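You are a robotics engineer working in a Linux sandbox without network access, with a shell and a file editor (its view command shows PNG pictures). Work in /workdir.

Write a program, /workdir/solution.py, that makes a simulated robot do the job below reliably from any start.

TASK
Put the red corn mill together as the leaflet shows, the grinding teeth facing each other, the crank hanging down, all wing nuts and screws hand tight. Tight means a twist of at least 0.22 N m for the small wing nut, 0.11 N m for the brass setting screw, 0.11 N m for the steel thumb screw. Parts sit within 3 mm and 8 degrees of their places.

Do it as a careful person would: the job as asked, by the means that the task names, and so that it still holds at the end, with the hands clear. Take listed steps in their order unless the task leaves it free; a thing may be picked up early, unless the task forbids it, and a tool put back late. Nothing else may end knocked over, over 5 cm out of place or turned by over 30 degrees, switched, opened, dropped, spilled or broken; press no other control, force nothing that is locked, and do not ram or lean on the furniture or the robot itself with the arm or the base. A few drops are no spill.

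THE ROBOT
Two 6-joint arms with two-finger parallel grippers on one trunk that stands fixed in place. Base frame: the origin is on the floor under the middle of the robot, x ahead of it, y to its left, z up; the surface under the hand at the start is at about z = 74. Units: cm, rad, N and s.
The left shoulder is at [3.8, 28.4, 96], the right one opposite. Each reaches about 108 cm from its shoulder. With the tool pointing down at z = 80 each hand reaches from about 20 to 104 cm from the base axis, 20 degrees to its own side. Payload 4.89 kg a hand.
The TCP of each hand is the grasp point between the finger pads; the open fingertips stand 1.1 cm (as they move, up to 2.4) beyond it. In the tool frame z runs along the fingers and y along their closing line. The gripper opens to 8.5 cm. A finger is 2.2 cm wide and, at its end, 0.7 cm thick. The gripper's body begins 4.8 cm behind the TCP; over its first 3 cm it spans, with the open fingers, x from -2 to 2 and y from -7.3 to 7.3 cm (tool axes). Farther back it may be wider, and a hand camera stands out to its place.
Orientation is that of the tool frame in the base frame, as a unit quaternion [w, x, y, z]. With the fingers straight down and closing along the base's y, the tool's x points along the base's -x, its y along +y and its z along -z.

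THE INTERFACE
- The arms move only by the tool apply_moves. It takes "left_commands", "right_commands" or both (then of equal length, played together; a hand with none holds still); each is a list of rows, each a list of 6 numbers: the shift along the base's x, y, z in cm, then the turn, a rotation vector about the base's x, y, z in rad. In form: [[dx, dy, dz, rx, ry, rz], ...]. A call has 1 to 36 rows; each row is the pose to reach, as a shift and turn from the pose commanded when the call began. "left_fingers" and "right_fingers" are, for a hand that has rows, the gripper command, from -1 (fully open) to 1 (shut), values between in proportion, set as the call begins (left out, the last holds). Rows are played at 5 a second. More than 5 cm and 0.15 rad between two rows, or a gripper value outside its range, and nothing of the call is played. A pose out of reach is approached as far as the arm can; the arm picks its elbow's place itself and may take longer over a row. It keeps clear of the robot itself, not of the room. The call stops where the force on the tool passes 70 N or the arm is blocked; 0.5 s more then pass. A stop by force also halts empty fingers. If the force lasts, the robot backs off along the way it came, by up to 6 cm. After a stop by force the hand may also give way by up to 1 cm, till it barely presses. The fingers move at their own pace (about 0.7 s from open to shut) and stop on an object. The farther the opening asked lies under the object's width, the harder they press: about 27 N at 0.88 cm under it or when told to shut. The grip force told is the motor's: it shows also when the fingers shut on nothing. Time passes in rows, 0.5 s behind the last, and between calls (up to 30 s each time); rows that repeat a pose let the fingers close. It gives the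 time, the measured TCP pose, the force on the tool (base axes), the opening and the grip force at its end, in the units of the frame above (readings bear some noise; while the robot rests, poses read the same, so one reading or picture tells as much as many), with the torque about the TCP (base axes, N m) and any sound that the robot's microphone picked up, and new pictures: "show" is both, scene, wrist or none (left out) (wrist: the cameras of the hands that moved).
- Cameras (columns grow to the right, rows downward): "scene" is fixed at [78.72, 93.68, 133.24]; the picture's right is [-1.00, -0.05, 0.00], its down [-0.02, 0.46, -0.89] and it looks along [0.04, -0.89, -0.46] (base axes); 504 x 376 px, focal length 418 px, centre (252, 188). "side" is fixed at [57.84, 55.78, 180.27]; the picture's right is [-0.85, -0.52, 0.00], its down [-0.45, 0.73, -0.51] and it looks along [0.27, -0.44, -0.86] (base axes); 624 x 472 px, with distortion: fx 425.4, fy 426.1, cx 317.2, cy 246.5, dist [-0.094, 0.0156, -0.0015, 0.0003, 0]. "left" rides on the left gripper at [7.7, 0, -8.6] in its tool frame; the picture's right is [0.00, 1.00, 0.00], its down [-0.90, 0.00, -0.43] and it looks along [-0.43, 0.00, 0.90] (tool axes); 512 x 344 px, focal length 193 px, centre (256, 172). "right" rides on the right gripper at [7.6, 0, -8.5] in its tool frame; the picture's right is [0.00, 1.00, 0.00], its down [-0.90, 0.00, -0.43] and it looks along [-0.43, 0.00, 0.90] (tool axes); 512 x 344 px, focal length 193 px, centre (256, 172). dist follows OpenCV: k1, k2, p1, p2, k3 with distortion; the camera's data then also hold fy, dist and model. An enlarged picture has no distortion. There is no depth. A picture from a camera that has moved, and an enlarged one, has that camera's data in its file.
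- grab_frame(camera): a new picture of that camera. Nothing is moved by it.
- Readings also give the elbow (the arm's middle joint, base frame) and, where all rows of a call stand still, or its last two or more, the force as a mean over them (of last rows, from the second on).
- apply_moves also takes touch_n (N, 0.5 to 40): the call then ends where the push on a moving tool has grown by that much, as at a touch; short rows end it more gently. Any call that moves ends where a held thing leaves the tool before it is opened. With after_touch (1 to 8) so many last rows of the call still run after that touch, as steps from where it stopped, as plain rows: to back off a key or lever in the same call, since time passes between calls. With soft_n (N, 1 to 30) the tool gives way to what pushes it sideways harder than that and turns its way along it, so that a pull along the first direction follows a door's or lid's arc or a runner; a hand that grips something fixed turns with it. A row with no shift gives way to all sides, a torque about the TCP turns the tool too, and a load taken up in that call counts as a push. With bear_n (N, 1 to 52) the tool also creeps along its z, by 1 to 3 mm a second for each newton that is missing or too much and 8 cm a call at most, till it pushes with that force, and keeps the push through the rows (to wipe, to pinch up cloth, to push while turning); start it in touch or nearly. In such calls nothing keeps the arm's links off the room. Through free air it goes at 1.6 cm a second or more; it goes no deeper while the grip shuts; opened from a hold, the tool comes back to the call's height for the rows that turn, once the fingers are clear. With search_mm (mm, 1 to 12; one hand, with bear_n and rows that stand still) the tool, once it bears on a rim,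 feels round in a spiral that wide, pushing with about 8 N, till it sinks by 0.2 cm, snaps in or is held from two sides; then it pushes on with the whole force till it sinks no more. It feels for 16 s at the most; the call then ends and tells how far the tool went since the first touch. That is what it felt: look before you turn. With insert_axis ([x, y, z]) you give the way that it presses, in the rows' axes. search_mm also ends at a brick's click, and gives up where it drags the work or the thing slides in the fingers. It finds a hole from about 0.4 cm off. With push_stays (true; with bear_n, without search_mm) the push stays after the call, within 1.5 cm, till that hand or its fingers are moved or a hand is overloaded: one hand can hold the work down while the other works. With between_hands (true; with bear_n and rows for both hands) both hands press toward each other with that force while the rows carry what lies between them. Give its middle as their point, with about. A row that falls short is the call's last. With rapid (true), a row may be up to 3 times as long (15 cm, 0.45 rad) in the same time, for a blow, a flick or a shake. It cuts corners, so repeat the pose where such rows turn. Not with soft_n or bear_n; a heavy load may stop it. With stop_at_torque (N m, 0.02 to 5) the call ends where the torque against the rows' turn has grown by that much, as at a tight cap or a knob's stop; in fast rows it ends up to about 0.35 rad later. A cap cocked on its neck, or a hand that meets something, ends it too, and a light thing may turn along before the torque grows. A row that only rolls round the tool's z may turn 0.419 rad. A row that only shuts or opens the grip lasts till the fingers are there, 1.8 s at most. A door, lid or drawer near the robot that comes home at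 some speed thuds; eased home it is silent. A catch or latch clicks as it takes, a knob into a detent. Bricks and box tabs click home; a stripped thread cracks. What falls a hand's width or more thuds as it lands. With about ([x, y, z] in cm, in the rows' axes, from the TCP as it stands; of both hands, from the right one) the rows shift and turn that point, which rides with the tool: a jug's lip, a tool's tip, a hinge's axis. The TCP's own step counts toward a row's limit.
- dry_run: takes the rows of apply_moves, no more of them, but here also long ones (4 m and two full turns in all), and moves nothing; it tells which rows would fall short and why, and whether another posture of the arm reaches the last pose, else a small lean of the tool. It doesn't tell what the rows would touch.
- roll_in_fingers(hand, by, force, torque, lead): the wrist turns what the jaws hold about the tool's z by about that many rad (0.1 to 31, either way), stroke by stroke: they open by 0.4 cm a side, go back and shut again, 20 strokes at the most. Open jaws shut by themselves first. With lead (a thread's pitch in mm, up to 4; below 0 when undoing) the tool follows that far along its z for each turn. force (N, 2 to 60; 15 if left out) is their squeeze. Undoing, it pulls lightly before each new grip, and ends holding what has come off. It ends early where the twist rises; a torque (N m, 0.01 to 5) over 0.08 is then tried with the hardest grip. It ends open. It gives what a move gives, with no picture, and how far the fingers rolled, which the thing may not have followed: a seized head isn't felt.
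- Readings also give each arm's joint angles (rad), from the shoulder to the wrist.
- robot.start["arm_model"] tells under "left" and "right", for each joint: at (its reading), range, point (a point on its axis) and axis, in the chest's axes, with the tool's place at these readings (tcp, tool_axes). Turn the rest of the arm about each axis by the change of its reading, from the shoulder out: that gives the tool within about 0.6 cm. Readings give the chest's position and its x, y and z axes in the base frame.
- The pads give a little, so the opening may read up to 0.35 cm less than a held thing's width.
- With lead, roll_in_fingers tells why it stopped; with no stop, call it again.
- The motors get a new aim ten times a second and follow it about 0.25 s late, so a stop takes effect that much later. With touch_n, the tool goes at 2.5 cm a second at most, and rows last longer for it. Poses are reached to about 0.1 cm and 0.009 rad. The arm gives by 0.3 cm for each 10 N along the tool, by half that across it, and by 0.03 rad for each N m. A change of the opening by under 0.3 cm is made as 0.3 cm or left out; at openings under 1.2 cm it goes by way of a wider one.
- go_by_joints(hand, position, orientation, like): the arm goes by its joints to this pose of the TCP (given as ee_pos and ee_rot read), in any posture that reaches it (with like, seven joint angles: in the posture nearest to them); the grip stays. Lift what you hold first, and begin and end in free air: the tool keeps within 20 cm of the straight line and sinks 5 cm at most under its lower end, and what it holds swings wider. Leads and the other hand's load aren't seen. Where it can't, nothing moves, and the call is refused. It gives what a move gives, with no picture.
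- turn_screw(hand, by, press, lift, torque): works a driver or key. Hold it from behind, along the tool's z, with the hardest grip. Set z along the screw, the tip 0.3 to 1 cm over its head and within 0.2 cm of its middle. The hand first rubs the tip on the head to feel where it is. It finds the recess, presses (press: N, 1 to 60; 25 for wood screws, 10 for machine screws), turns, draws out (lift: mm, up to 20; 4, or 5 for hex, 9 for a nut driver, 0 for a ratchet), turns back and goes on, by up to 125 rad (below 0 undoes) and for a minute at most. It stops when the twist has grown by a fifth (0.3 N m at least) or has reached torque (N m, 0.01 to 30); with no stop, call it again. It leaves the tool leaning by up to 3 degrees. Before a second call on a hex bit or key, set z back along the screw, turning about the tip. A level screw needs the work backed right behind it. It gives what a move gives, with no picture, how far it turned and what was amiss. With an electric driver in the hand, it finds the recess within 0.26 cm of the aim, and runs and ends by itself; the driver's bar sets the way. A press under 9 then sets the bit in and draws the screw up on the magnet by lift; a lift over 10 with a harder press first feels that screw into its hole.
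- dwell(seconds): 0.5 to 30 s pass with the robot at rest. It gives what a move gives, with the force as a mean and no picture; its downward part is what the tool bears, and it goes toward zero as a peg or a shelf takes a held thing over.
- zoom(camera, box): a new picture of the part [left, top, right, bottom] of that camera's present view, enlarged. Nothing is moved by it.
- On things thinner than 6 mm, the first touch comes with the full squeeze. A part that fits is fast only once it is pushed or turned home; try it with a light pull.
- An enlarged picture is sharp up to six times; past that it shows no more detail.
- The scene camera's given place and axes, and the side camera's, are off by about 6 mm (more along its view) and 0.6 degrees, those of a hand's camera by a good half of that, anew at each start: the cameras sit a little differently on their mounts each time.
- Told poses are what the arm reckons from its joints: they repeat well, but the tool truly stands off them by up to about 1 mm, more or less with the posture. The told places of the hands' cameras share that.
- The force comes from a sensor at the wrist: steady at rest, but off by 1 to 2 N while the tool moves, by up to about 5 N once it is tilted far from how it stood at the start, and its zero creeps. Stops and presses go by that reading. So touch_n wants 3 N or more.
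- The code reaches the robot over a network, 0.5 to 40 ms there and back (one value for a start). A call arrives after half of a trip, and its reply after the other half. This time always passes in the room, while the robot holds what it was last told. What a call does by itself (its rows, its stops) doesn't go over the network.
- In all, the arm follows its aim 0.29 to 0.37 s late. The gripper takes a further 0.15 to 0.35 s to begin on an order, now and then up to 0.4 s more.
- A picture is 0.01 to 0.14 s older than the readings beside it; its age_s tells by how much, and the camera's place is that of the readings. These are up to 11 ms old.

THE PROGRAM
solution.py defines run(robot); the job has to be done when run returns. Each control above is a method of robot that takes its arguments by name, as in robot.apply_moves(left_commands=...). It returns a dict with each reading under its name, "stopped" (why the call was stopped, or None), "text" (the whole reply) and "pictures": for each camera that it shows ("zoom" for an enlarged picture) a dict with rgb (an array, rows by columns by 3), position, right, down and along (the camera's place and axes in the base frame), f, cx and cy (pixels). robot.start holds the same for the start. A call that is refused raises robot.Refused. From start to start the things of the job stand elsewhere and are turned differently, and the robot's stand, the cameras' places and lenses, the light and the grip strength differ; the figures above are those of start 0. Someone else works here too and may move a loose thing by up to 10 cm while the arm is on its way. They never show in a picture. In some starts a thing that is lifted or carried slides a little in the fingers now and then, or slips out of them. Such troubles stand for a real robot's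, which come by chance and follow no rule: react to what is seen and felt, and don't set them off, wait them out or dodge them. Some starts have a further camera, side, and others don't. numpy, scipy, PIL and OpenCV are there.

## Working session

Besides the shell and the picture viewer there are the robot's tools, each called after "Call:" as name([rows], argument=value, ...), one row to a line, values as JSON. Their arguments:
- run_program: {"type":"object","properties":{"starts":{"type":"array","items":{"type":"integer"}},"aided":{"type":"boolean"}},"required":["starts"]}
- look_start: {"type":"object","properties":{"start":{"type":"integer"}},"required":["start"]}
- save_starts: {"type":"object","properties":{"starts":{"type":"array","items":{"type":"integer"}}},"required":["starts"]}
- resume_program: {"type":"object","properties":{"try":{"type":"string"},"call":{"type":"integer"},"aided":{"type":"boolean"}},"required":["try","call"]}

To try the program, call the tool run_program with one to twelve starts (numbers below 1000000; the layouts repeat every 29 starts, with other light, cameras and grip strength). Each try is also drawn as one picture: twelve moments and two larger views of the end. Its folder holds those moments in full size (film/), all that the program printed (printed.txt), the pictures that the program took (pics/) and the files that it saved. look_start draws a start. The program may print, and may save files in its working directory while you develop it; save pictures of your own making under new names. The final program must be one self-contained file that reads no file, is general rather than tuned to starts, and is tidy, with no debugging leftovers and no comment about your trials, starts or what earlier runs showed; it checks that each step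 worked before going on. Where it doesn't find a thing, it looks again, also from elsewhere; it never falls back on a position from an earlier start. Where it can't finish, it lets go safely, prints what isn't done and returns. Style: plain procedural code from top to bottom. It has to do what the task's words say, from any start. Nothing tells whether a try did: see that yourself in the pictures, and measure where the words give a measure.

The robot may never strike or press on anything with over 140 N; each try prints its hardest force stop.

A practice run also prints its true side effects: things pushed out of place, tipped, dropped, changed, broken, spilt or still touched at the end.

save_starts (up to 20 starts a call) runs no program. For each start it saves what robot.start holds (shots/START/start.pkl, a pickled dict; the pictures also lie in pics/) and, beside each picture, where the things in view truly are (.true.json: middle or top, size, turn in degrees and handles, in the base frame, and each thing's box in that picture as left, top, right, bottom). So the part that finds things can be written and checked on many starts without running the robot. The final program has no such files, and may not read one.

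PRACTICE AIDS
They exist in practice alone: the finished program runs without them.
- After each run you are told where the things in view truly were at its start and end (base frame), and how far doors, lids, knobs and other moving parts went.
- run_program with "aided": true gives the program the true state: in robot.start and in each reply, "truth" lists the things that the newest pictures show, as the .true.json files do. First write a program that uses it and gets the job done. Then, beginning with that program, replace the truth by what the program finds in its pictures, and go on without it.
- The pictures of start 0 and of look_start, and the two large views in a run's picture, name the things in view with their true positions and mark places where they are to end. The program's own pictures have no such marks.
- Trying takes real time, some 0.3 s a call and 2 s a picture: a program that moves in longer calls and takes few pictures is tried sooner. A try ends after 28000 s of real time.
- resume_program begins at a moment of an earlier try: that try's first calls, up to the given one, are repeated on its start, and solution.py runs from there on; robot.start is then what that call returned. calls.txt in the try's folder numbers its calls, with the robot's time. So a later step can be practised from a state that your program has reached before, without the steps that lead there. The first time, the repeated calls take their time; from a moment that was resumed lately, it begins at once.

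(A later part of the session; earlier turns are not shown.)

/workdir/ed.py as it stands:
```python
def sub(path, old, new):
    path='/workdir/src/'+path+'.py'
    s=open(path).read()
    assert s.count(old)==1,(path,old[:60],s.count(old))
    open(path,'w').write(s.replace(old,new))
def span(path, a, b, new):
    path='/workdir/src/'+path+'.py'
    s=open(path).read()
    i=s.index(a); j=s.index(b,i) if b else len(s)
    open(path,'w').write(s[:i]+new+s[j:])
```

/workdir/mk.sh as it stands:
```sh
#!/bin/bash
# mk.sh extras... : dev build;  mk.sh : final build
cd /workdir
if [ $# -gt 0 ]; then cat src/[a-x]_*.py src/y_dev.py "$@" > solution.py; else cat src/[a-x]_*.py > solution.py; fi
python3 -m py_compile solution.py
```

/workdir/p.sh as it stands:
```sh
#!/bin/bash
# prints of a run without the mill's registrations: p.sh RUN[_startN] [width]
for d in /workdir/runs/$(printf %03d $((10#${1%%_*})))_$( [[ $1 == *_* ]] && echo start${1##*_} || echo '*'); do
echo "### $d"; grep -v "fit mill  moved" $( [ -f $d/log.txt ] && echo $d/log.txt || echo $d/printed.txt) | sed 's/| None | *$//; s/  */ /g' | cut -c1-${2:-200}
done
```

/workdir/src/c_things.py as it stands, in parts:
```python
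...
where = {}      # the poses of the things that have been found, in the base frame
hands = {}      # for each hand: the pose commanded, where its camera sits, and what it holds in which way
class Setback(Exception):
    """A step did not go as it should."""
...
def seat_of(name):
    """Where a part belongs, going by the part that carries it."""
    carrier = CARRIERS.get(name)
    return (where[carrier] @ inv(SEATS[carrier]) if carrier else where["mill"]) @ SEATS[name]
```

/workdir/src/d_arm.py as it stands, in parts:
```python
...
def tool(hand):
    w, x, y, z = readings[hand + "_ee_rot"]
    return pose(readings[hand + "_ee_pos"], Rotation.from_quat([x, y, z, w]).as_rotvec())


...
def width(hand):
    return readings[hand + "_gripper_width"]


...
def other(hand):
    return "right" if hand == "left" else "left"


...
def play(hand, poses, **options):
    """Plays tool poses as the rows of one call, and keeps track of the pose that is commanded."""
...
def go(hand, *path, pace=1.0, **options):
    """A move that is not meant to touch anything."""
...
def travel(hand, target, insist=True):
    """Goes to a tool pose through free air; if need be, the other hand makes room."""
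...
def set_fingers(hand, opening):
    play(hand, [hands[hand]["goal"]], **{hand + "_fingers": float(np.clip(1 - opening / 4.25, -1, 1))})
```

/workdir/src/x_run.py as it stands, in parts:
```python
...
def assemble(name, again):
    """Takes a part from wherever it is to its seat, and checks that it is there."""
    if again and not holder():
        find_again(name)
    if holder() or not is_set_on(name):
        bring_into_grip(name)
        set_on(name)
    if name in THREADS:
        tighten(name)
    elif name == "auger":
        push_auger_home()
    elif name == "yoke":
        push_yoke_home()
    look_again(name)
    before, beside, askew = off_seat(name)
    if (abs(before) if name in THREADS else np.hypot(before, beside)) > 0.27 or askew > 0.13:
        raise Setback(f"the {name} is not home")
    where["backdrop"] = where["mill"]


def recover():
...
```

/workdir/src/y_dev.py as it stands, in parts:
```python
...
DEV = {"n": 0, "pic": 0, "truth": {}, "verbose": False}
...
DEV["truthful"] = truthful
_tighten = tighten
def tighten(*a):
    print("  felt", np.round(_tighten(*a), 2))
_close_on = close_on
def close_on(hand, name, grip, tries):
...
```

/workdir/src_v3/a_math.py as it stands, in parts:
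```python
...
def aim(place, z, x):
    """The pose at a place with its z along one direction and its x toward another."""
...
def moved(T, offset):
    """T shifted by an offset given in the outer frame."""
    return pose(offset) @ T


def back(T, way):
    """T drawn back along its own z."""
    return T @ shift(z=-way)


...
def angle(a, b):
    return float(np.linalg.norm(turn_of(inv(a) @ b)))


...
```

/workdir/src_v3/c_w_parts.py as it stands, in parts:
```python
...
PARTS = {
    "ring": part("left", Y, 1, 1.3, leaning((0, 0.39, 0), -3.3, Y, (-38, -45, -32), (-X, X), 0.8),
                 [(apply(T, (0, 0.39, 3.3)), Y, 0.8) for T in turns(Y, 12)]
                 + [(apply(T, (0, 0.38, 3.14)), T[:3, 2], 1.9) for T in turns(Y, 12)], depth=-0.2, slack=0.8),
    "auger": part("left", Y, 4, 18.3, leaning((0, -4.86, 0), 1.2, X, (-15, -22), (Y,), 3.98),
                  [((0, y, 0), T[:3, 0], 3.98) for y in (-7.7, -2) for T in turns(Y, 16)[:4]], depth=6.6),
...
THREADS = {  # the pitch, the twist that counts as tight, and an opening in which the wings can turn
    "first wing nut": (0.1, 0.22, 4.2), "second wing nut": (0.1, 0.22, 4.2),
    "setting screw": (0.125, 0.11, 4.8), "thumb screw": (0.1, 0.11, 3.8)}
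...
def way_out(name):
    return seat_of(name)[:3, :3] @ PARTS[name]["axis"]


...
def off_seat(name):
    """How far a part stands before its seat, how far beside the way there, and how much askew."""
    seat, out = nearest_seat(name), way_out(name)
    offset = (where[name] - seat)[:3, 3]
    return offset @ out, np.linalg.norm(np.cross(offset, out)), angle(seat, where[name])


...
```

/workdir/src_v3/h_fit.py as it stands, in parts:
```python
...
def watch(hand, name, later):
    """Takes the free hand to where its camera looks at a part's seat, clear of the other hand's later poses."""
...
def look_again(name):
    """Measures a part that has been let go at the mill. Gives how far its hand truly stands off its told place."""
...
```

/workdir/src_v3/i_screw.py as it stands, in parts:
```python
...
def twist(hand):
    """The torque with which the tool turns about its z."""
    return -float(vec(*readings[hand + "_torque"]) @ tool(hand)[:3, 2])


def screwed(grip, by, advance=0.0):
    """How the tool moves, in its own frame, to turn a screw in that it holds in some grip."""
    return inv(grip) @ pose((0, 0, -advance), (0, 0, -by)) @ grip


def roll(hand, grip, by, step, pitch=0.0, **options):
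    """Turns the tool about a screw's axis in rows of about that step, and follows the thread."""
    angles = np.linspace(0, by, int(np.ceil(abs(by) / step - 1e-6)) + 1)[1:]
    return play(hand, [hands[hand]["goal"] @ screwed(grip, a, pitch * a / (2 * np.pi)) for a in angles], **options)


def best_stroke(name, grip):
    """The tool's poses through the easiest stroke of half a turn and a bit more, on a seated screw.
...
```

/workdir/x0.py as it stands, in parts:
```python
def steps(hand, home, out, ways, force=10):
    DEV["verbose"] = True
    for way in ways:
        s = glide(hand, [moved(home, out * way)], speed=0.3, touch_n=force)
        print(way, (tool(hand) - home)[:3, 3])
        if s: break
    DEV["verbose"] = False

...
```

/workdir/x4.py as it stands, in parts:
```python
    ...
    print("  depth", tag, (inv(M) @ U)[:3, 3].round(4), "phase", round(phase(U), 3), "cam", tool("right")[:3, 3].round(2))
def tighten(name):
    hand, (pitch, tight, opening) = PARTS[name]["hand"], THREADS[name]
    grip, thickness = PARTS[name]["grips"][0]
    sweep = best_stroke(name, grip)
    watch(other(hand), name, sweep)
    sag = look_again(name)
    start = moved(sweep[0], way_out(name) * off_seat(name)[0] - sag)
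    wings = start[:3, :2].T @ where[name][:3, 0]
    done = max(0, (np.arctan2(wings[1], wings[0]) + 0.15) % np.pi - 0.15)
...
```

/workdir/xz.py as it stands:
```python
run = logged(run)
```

Call:
resume_program(try="034_start16", call=202, aided=true)

```text
start 16: the program ran to its end; ended at 1126 s after 395 calls; force stops 0; side effects: none; picture: runs/041_start16/film.png
truly, at the start (base frame, cm): notched grinding ring middle [80.5, 34.9, 79.0], turned 90.0 degrees; feed auger middle [70.2, 27.4, 77.8], turned 0.0 degrees; hubbed grinding disc middle [80.5, 28.6, 79.1], turned 90.0 degrees; brass thrust thimble middle [75.2, -3.3, 75.8], turned -58.0 degrees; bridge yoke middle [84.0, 20.2, 76.1], turned 91.0 degrees; brass shaft collar middle [68.9, -3.5, 75.4], turned -85.0 degrees; mill crank middle [71.0, -27.4, 75.4], turned -73.0 degrees; arched plate guard middle [70.5, 5.0, 77.6], turned -90.0 degrees; funnel hopper middle [71.6, -45.3, 79.4], turned -110.0 degrees; wooden hopper cover middle [98.3, -38.3, 76.0], turned -70.0 degrees; small wing nut middle [87.9, 33.4, 75.9], turned -101.0 degrees; small wing nut middle [91.5, 30.2, 75.9], turned -90.0 degrees; brass setting screw middle [91.5, 24.2, 77.2], turned -90.0 degrees; steel thumb screw middle [70.5, -14.5, 77.2], turned -90.0 degrees
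truly, at the end (base frame, cm): notched grinding ring middle [85.5, -0.1, 90.4], turned 0.0 degrees; feed auger middle [85.5, -6.6, 90.4], turned 7.0 degrees; hubbed grinding disc middle [85.6, 1.4, 90.4], turned 7.0 degrees; brass thrust thimble middle [85.5, 3.3, 90.4], turned 0.0 degrees; bridge yoke middle [85.5, 5.0, 90.4], turned -158.0 degrees; brass shaft collar middle [68.9, -3.5, 75.4], turned -85.0 degrees; mill crank middle [71.0, -27.4, 75.4], turned -73.0 degrees; arched plate guard middle [70.5, 5.0, 77.6], turned -90.0 degrees; funnel hopper middle [71.6, -45.3, 79.4], turned -110.0 degrees; wooden hopper cover middle [98.3, -38.3, 76.0], turned -70.0 degrees; small wing nut middle [79.9, 6.2, 90.5], turned 0.0 degrees; small wing nut middle [91.1, 6.2, 90.5], turned 180.0 degrees; brass setting screw middle [91.5, 24.2, 77.2], turned -90.0 degrees; steel thumb screw middle [70.5, -14.5, 77.2], turned -90.0 degrees; corn mill leaflet middle [113.3, 20.6, 87.3], turned -106.0 degrees
```

```bash
cd /workdir; ./p.sh 41 700
```

```text
### /workdir/runs/041_start16
== before yoke at call 202 t=419.0 cpu=1 rss=297
 #211 close left yoke w=1.4 of 1.41 tries 2 grip [-0.9 0.2 2.5] [0. 2.79 0. ] z [ 0.34 0.01 -0.94]
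== before first at call 235 t=473.4 cpu=10 rss=303
 #244 close left first wing nut w=0.43 of 0.45 tries 2 grip [0. 0. 3.6] [3.14 0. 0. ] z [ 0. 0. -1.]
 depth f0 [-5.593 5.547 -0.04 ] phase 0.001 cam [77.94 -0.77 96.4 ]
 stroke 0 end 0.02 [0.02 0.02 0.02 0.02] None
 stroke 1 end 0.03 [0.03 0.04 0.03 0.03] None
 stroke 2 end 0.02 [ 0.01 0.01 0.01 -0. ] None
 stroke 3 end 0.03 [0.04 0.04 0.04 0.03] None
 stroke 4 end 0.02 [0.03 0.02 0.02 0.02] None
 stroke 5 end 0.03 [0.02 0.02 0.03 0.03] None
 stroke 6 end 0.03 [0.01 0.02 0.02 0.02] None
 stroke 7 end 0.04 [ 0.04 0.04 0.02 -0.01] None
 stroke 8 end 0.05 [0.05 0.05 0.05 0.05] None
 stroke 9 end 0.03 [-0.01 0.01 0.01 0.01] None
 -1.04:-0.03[ 0.02 -0. ] -0.94:-0.01[-0.01 -0.02] -0.84:-0.00[-0. -0.01] -0.74:0.01[0.02 0.03] -0.64:-0.00[-0. -0.01] -0.54:0.03[-0.01 -0.01] -0.45:-0.00[-0. 0.03] -0.37:0.01[-0. 0.01] -0.30:0.04[0.02 0.04] -0.23:0.03[0.01 0.02] -0.16:0.04[0.02 0.01] -0.09:0.09[0.11 0.08] -0.03:0.18[0.15 0.15] 0.04:0.26[0.2 0.18] 0.11:0.35[0.33 0.3 ] 0.18:0.42[0.33 0.29] 0.24:0.48[0.45 0.35]
 depth f1 [-5.598 4.993 -0.026] phase 0.236 cam [77.92 -0.78 96.4 ]
== before second at call 413 t=773.2 cpu=24 rss=307
 #424 close left second wing nut w=0.43 of 0.45 tries 2 grip [0. 0. 3.6] [3.14 0. 0. ] z [-0. 0.01 -1. ]
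 depth s0 [ 5.595 5.633 -0.046] phase 0.008 cam [85.54 4.28 99.26]
 stroke 0 end 0.03 [0.02 0.02 0.03 0.02] None
 stroke 1 end 0.05 [0.01 0.03 0.02 0.02] None
 stroke 2 end 0.05 [-0.01 -0.01 -0.01 -0. ] None
 stroke 3 end 0.04 [-0.01 -0.01 -0. -0. ] None
 stroke 4 end 0.03 [-0. -0. -0.01 0. ] None
 stroke 5 end 0.03 [0.04 0.05 0.04 0.04] None
 stroke 6 end 0.02 [-0. -0.01 0.01 -0.01] None
 stroke 7 end 0.07 [0.06 0.05 0.06 0.06] None
 stroke 8 end 0.05 [-0.01 -0.01 0.01 0. ] None
 stroke 9 end 0.03 [-0.01 -0.01 0. 0. ] None
 -1.04:0.05[0.04 0.04] -0.94:0.06[0.05 0.04] -0.84:0.04[0.04 0.03] -0.74:0.05[0.04 0.04] -0.64:0.03[0.02 0.04] -0.54:0.03[0.04 0.04] -0.44:0.05[0.01 0.04] -0.37:0.03[0.03 0.02] -0.30:0.04[ 0.02 -0.01] -0.24:0.03[0.05 0.01] -0.16:0.05[0.05 0.04] -0.09:0.06[0.02 0.08] -0.03:0.13[0.15 0.1 ] 0.04:0.20[0.13 0.1 ] 0.11:0.25[0.24 0.19] 0.18:0.28[0.23 0.19] 0.24:0.29[0.31 0.31]
 depth s1 [ 5.599 5.041 -0.016] phase 0.234 cam [85.5 4.3 99.29]
```

```bash
cd /workdir; python3 - <<'E'
from ed import *
span('i_screw','def tighten(name):',None,'''def turn_firmly(hand, grip, enough):
    """Turns on in small steps. Tells whether the twist gets to be enough, or so much that it prises the fingers."""
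    shut = width(hand)
    for _ in range(13):
        play(hand, [hands[hand]["goal"] @ screwed(grip, 0.03)] * 2)
        if twist(hand) > enough or width(hand) > shut + 0.15:
            return True
    return False


def tighten(name, snug=False):
    """Turns a winged nut or screw by half turns till it is snug, and then on to about twice the tight twist."""
    hand, (pitch, tight, opening) = PARTS[name]["hand"], THREADS[name]
    grip, thickness = PARTS[name]["grips"][0]
    sweep = best_stroke(name, grip)
    watch(other(hand), name, sweep)
    sag = look_again(name)
    start = moved(sweep[0], way_out(name) * off_seat(name)[0] - sag)
    wings = start[:3, :2].T @ where[name][:3, 0]
    done = max(0, (np.arctan2(wings[1], wings[0]) + 0.15) % np.pi - 0.15)
    set_fingers(hand, opening)
    travel(hand, back(start @ screwed(grip, done), 3))
    go(hand, start @ screwed(grip, done), speed=0.5, touch_n=8)
    for _ in range(24):
        if done > np.pi - 0.02:
            roll(hand, grip, -np.pi, np.pi / 8)
            done -= np.pi
        idle, before = twist(hand), hands[hand]["goal"]
        set_fingers(hand, 0)
        if abs(width(hand) - thickness) > 0.3:
            raise Setback(f"the fingers miss the wings of the {name}")
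        resisted = (turn_firmly(hand, grip, idle + 2.2 * tight) if snug
                    else roll(hand, grip, np.pi - done, 0.13, pitch, stop_at_torque=0.4 * tight + 0.06))
        loaded = twist(hand)
        set_fingers(hand, opening)
        felt, done = loaded - twist(hand), done + angle(before, hands[hand]["goal"])
        if snug and resisted and felt > 1.5 * tight:
            where[name] = aim(seat_of(name)[:3, 3], way_out(name), tool(hand)[:3, 0])
            go(hand, back(tool(hand), 4), speed=1.5)
            print(f"the {name} takes a twist of {felt:.2f} N m")
            return
        snug = bool(resisted) or (snug and felt > 0.5 * tight)
    raise Setback(f"the {name} does not get tight")


''')
sub('x_run','''        raise Setback(f"the {name} is not home")
''','''        raise Setback(f"the {name} is not home")
    if name == "second wing nut":  # it draws the yoke straight, which eases the first one
        tighten("first wing nut", snug=True)
''')
span('y_dev','_tighten = tighten','_close_on = close_on','''_turn_firmly = turn_firmly
def turn_firmly(hand, grip, enough):
    T0 = tool(hand); r = _turn_firmly(hand, grip, enough); x = tool(hand)[:3, 0]
    print(f"  #{DEV['n']} firmly {r} by {angle(T0, tool(hand)):.2f} over {twist(hand) - enough:.2f} w {width(hand)} phase {(np.arctan2(x[2], x[0]) + np.pi / 2) % np.pi - np.pi / 2:.2f}")
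    return r
''')
E
./mk.sh xz.py; awk 'length>120{print FILENAME": "FNR": "length}' src/[a-x]_*.py
```

```text
src/d_arm.py: 225: 121
src/e_see.py: 103: 126
src/g_handle.py: 76: 121
src/h_fit.py: 66: 124
```

Call:
run_program(starts=[18,19,4,5], aided=true)

```text
start 18: the program ran to its end; ended at 1649 s after 770 calls; force stops 0; side effects: none; picture: runs/042_start18/film.png
truly, at the start (base frame, cm): notched grinding ring middle [80.5, 34.9, 79.0], turned 90.0 degrees; feed auger middle [70.2, 27.4, 77.8], turned 0.0 degrees; hubbed grinding disc middle [80.5, 28.6, 79.1], turned 90.0 degrees; brass thrust thimble middle [84.2, 2.5, 75.8], turned -53.0 degrees; bridge yoke middle [84.0, 20.2, 76.1], turned 91.0 degrees; brass shaft collar middle [74.2, -1.6, 75.4], turned -56.0 degrees; mill crank middle [70.7, -27.6, 75.4], turned -88.0 degrees; arched plate guard middle [70.5, 5.0, 77.6], turned -90.0 degrees; funnel hopper middle [74.3, -46.0, 79.4], turned -83.0 degrees; wooden hopper cover middle [94.3, -27.0, 76.0], turned -100.0 degrees; small wing nut middle [78.4, 24.2, 75.9], turned -89.0 degrees; small wing nut middle [87.2, 31.7, 75.9], turned -88.0 degrees; brass setting screw middle [91.5, 24.2, 77.2], turned -90.0 degrees; steel thumb screw middle [70.5, -14.5, 77.2], turned -90.0 degrees
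truly, at the end (base frame, cm): notched grinding ring middle [85.5, -0.1, 90.4], turned 92.0 degrees; feed auger middle [85.5, -6.6, 90.4], turned 177.0 degrees; hubbed grinding disc middle [85.5, 1.4, 90.4], turned 177.0 degrees; brass thrust thimble middle [85.5, 3.3, 90.4], turned 180.0 degrees; bridge yoke middle [85.5, 5.0, 90.4], turned -166.0 degrees; brass shaft collar middle [85.5, -13.8, 90.4], turned 180.0 degrees; mill crank middle [85.4, -18.5, 84.7], turned -92.0 degrees; arched plate guard middle [85.5, -0.5, 95.1], turned -90.0 degrees; funnel hopper middle [85.5, -6.1, 99.3], turned -23.0 degrees; wooden hopper cover middle [85.5, -6.0, 105.9], turned -39.0 degrees; small wing nut middle [79.9, 6.2, 90.5], turned 0.0 degrees; small wing nut middle [91.1, 6.2, 90.5], turned 0.0 degrees; brass setting screw middle [85.5, 6.1, 90.4], turned 0.0 degrees; steel thumb screw middle [85.4, -15.5, 93.1], turned 132.0 degrees
the mill is put together

start 19: the program ran to its end; ended at 1721 s after 783 calls; force stops 1, the hardest at 70 N; side effects: none; picture: runs/042_start19/film.png
truly, at the start (base frame, cm): notched grinding ring middle [80.5, 34.9, 79.0], turned 90.0 degrees; feed auger middle [70.2, 27.4, 77.8], turned 0.0 degrees; hubbed grinding disc middle [80.5, 28.6, 79.1], turned 90.0 degrees; brass thrust thimble middle [73.4, -0.1, 75.8], turned -103.0 degrees; bridge yoke middle [81.4, 22.9, 76.1], turned 95.0 degrees; brass shaft collar middle [76.2, -8.2, 75.4], turned -104.0 degrees; mill crank middle [72.9, -26.9, 75.4], turned -65.0 degrees; arched plate guard middle [70.5, 5.0, 77.6], turned -90.0 degrees; funnel hopper middle [70.8, -46.2, 79.4], turned -106.0 degrees; wooden hopper cover middle [94.5,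 -29.0, 76.0], turned -60.0 degrees; small wing nut middle [90.6, 36.9, 75.9], turned -104.0 degrees; small wing nut middle [88.2, 30.5, 75.9], turned -90.0 degrees; brass setting screw middle [91.5, 24.2, 77.2], turned -90.0 degrees; steel thumb screw middle [70.5, -14.5, 77.2], turned -90.0 degrees
truly, at the end (base frame, cm): notched grinding ring middle [85.5, -0.1, 90.4], turned 0.0 degrees; feed auger middle [85.5, -6.6, 90.4], turned 178.0 degrees; hubbed grinding disc middle [85.5, 1.4, 90.4], turned 178.0 degrees; brass thrust thimble middle [85.5, 3.3, 90.4], turned 180.0 degrees; bridge yoke middle [85.5, 5.0, 90.4], turned -169.0 degrees; brass shaft collar middle [85.5, -13.8, 90.4], turned 180.0 degrees; mill crank middle [85.5, -18.6, 84.7], turned -93.0 degrees; arched plate guard middle [85.5, -0.5, 95.1], turned -90.0 degrees; funnel hopper middle [85.5, -6.0, 99.3], turned -17.0 degrees; wooden hopper cover middle [85.5, -6.0, 105.9], turned -146.0 degrees; small wing nut middle [79.9, 6.2, 90.5], turned 0.0 degrees; small wing nut middle [91.1, 6.2, 90.5], turned 0.0 degrees; brass setting screw middle [85.5, 6.1, 90.4], turned -180.0 degrees; steel thumb screw middle [85.4, -15.6, 93.1], turned -48.0 degrees
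the mill is put together

start 4: the program ran to its end; ended at 1724 s after 778 calls; force stops 0; side effects: none; picture: runs/042_start4/film.png
truly, at the start (base frame, cm): notched grinding ring middle [80.5, 34.9, 79.0], turned 90.0 degrees; feed auger middle [70.2, 27.4, 77.8], turned 0.0 degrees; hubbed grinding disc middle [80.5, 28.6, 79.1], turned 90.0 degrees; brass thrust thimble middle [74.7, -12.5, 75.8], turned -77.0 degrees; bridge yoke middle [82.2, 22.4, 76.1], turned 87.0 degrees; brass shaft collar middle [70.6, -2.9, 75.4], turned -102.0 degrees; mill crank middle [70.5, -30.6, 75.4], turned -82.0 degrees; arched plate guard middle [70.5, 5.0, 77.6], turned -90.0 degrees; funnel hopper middle [70.1, -47.6, 79.4], turned -110.0 degrees; wooden hopper cover middle [96.9, -36.6, 76.0], turned -64.0 degrees; small wing nut middle [87.9, 28.9, 75.9], turned -112.0 degrees; small wing nut middle [89.0, 34.5, 75.9], turned -114.0 degrees; brass setting screw middle [91.5, 24.2, 77.2], turned -90.0 degrees; steel thumb screw middle [70.5, -14.5, 77.2], turned -90.0 degrees
truly, at the end (base frame, cm): notched grinding ring middle [85.5, -0.1, 90.4], turned 0.0 degrees; feed auger middle [85.5, -6.5, 90.4], turned 26.0 degrees; hubbed grinding disc middle [85.6, 1.5, 90.4], turned 24.0 degrees; brass thrust thimble middle [85.5, 3.3, 90.4], turned 0.0 degrees; bridge yoke middle [85.5, 5.0, 90.4], turned 0.0 degrees; brass shaft collar middle [85.5, -13.8, 90.4], turned 0.0 degrees; mill crank middle [85.3, -18.6, 84.7], turned -93.0 degrees; arched plate guard middle [85.5, -0.5, 95.1], turned -90.0 degrees; funnel hopper middle [85.5, -5.9, 99.3], turned -15.0 degrees; wooden hopper cover middle [85.4, -5.9, 105.9], turned 26.0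 degrees; small wing nut middle [79.9, 6.2, 90.5], turned 0.0 degrees; small wing nut middle [91.1, 6.2, 90.5], turned 0.0 degrees; brass setting screw middle [85.5, 6.1, 90.4], turned 180.0 degrees; steel thumb screw middle [85.5, -15.5, 93.1], turned 133.0 degrees
the mill is put together

start 5: the program ran to its end; ended at 1790 s after 803 calls; force stops 0; side effects: none; picture: runs/042_start5/film.png
truly, at the start (base frame, cm): notched grinding ring middle [80.5, 34.9, 79.0], turned 90.0 degrees; feed auger middle [70.2, 27.4, 77.8], turned 0.0 degrees; hubbed grinding disc middle [80.5, 28.6, 79.1], turned 90.0 degrees; brass thrust thimble middle [79.1, -5.4, 75.8], turned -79.0 degrees; bridge yoke middle [81.1, 22.2, 76.1], turned 82.0 degrees; brass shaft collar middle [73.1, -5.5, 75.4], turned -72.0 degrees; mill crank middle [73.0, -26.8, 75.4], turned -100.0 degrees; arched plate guard middle [70.5, 5.0, 77.6], turned -90.0 degrees; funnel hopper middle [74.2, -47.3, 79.4], turned -82.0 degrees; wooden hopper cover middle [104.4, -27.2, 76.0], turned -113.0 degrees; small wing nut middle [87.8, 35.9, 75.9], turned -100.0 degrees; small wing nut middle [87.3, 27.9, 75.9], turned -94.0 degrees; brass setting screw middle [91.5, 24.2, 77.2], turned -90.0 degrees; steel thumb screw middle [70.5, -14.5, 77.2], turned -90.0 degrees
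truly, at the end (base frame, cm): notched grinding ring middle [85.5, -0.1, 90.4], turned 155.0 degrees; feed auger middle [85.5, -6.5, 90.4], turned 178.0 degrees; hubbed grinding disc middle [85.5, 1.5, 90.4], turned 178.0 degrees; brass thrust thimble middle [85.5, 3.3, 90.4], turned 0.0 degrees; bridge yoke middle [85.5, 5.0, 90.4], turned -171.0 degrees; brass shaft collar middle [85.5, -13.8, 90.4], turned 180.0 degrees; mill crank middle [85.5, -18.5, 84.7], turned -92.0 degrees; arched plate guard middle [85.5, -0.5, 95.1], turned -90.0 degrees; funnel hopper middle [85.5, -6.0, 99.3], turned -15.0 degrees; wooden hopper cover middle [85.5, -6.0, 105.9], turned -59.0 degrees; small wing nut middle [91.1, 6.2, 90.5], turned 0.0 degrees; small wing nut middle [79.9, 6.2, 90.5], turned 0.0 degrees; brass setting screw middle [85.5, 6.1, 90.4], turned 0.0 degrees; steel thumb screw middle [85.4, -15.5, 93.1], turned -47.0 degrees
setback: the first wing nut has slipped out of the fingers
setback: the second wing nut has not caught its thread
the mill is put together
```

```bash
cd /workdir; for s in 18 19 4 5; do echo "## $s"; grep -E "firmly|twist of|setback|before cover|closest|suspects|close (left|right).*tries (0|-)" runs/042_start$s/log.txt | grep -v "auger w=1.6" | cut -c1-170; done
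```

```text
## 18
  #84 closest ring 1.15 of 1 [80.4 34.4 79. ] [0.01 0.02 0.01]
  #84 closest ring 1.29 of 115 [80.4 34.4 79. ] [-0.   -0.    0.01]
  #328 firmly True by 0.26 over 0.01 w 0.48 phase 0.24
the first wing nut takes a twist of 0.49 N m
  #427 firmly False by 0.37 over -0.07 w 0.48 phase 1.25
  #431 firmly True by 0.05 over 0.07 w 0.48 phase 1.32
the second wing nut takes a twist of 0.52 N m
  #450 firmly True by 0.22 over 0.01 w 0.48 phase 0.44
the first wing nut takes a twist of 0.50 N m
  #543 firmly True by 0.21 over 0.14 w 0.6 phase -0.39
the setting screw takes a twist of 0.39 N m
  #685 firmly True by 0.28 over 0.25 w 0.6 phase -0.01
the thumb screw takes a twist of 0.48 N m
== before cover at call 743 t=1586.6 cpu=287 rss=493
## 19
  #85 closest ring 1.15 of 1 [80.6 34.5 79. ] [ 0.01  0.01 -0.  ]
  #85 closest ring 1.31 of 115 [80.6 34.5 79.1] [-0.01  0.   -0.  ]
  #326 firmly True by 0.35 over 0.08 w 0.48 phase 0.34
the first wing nut takes a twist of 0.57 N m
  #421 firmly False by 0.37 over -0.06 w 0.48 phase 0.36
  #424 firmly True by 0.02 over 0.01 w 0.48 phase 0.39
the second wing nut takes a twist of 0.48 N m
  #443 firmly True by 0.22 over 0.02 w 0.48 phase 0.54
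the first wing nut takes a twist of 0.49 N m
  #539 firmly False by 0.38 over -0.03 w 0.56 phase -0.15
  #543 firmly True by 0.02 over 0.48 w 0.6 phase -0.13
the setting screw takes a twist of 0.72 N m
  #693 firmly True by 0.29 over 0.16 w 0.56 phase -0.00
the thumb screw takes a twist of 0.41 N m
== before cover at call 755 t=1655.9 cpu=291 rss=493
## 4
  #84 closest ring 1.12 of 1 [80.5 34.7 78.9] [ 0.02 -0.   -0.  ]
  #84 closest ring 1.25 of 115 [80.5 34.7 78.9] [ 0.    0.01 -0.01]
  #140 close left auger w=1.59 of 1.6 tries 0 grip [0.  2.7 1.3] [ 1.87  1.87 -0.59] z [-0.03 -0.59 -0.81]
  #207 close right yoke w=0.92 of 0.91 tries 0 grip [-4.1 -0.   1.9] [0.   2.62 0.  ] z [ 0.5  -0.04 -0.87]
  #332 firmly True by 0.31 over 0.01 w 0.48 phase 0.30
the first wing nut takes a twist of 0.49 N m
  #432 firmly True by 0.34 over 0.02 w 0.52 phase -0.38
the second wing nut takes a twist of 0.49 N m
  #451 firmly True by 0.22 over 0.04 w 0.48 phase 0.49
the first wing nut takes a twist of 0.56 N m
  #543 firmly True by 0.29 over 0.30 w 0.6 phase -0.39
the setting screw takes a twist of 0.57 N m
  #694 firmly True by 0.34 over 0.25 w 0.6 phase -0.04
the thumb screw takes a twist of 0.49 N m
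== before cover at call 752 t=1664.9 cpu=287 rss=474
## 5
  #84 closest ring 1.08 of 1 [80.6 34.7 79. ] [ 0.02 -0.    0.01]
  #84 closest ring 1.21 of 115 [80.6 34.7 79. ] [ 0.   -0.01  0.01]
  #145 close left auger w=1.59 of 1.6 tries 0 grip [-0.   2.7  1.3] [ 1.87  1.87 -0.59] z [-0.03 -0.6  -0.8 ]
setback: the first wing nut has slipped out of the fingers
  #254 closest first wing nut 0.11 of 1 [87.5 28.  78.8] [ 0.04 -0.02  0.71]
  #254 closest first wing nut 1.32 of 865 [87.4 28.1 75. ] [-0.    0.   -1.66]
  #343 firmly True by 0.32 over -0.07 w 0.63 phase 0.30
the first wing nut takes a twist of 0.41 N m
setback: the second wing nut has not caught its thread
  #460 firmly False by 0.37 over -0.06 w 0.6 phase 0.78
  #465 firmly True by 0.09 over 0.00 w 0.69 phase 0.87
the second wing nut takes a twist of 0.48 N m
  #486 firmly True by 0.29 over -0.04 w 0.63 phase 0.48
the first wing nut takes a twist of 0.47 N m
  #578 firmly True by 0.31 over 0.25 w 0.63 phase -0.38
the setting screw takes a twist of 0.50 N m
  #720 firmly True by 0.32 over 0.22 w 0.6 phase -0.02
the thumb screw takes a twist of 0.46 N m
== before cover at call 777 t=1730.9 cpu=311 rss=493
```

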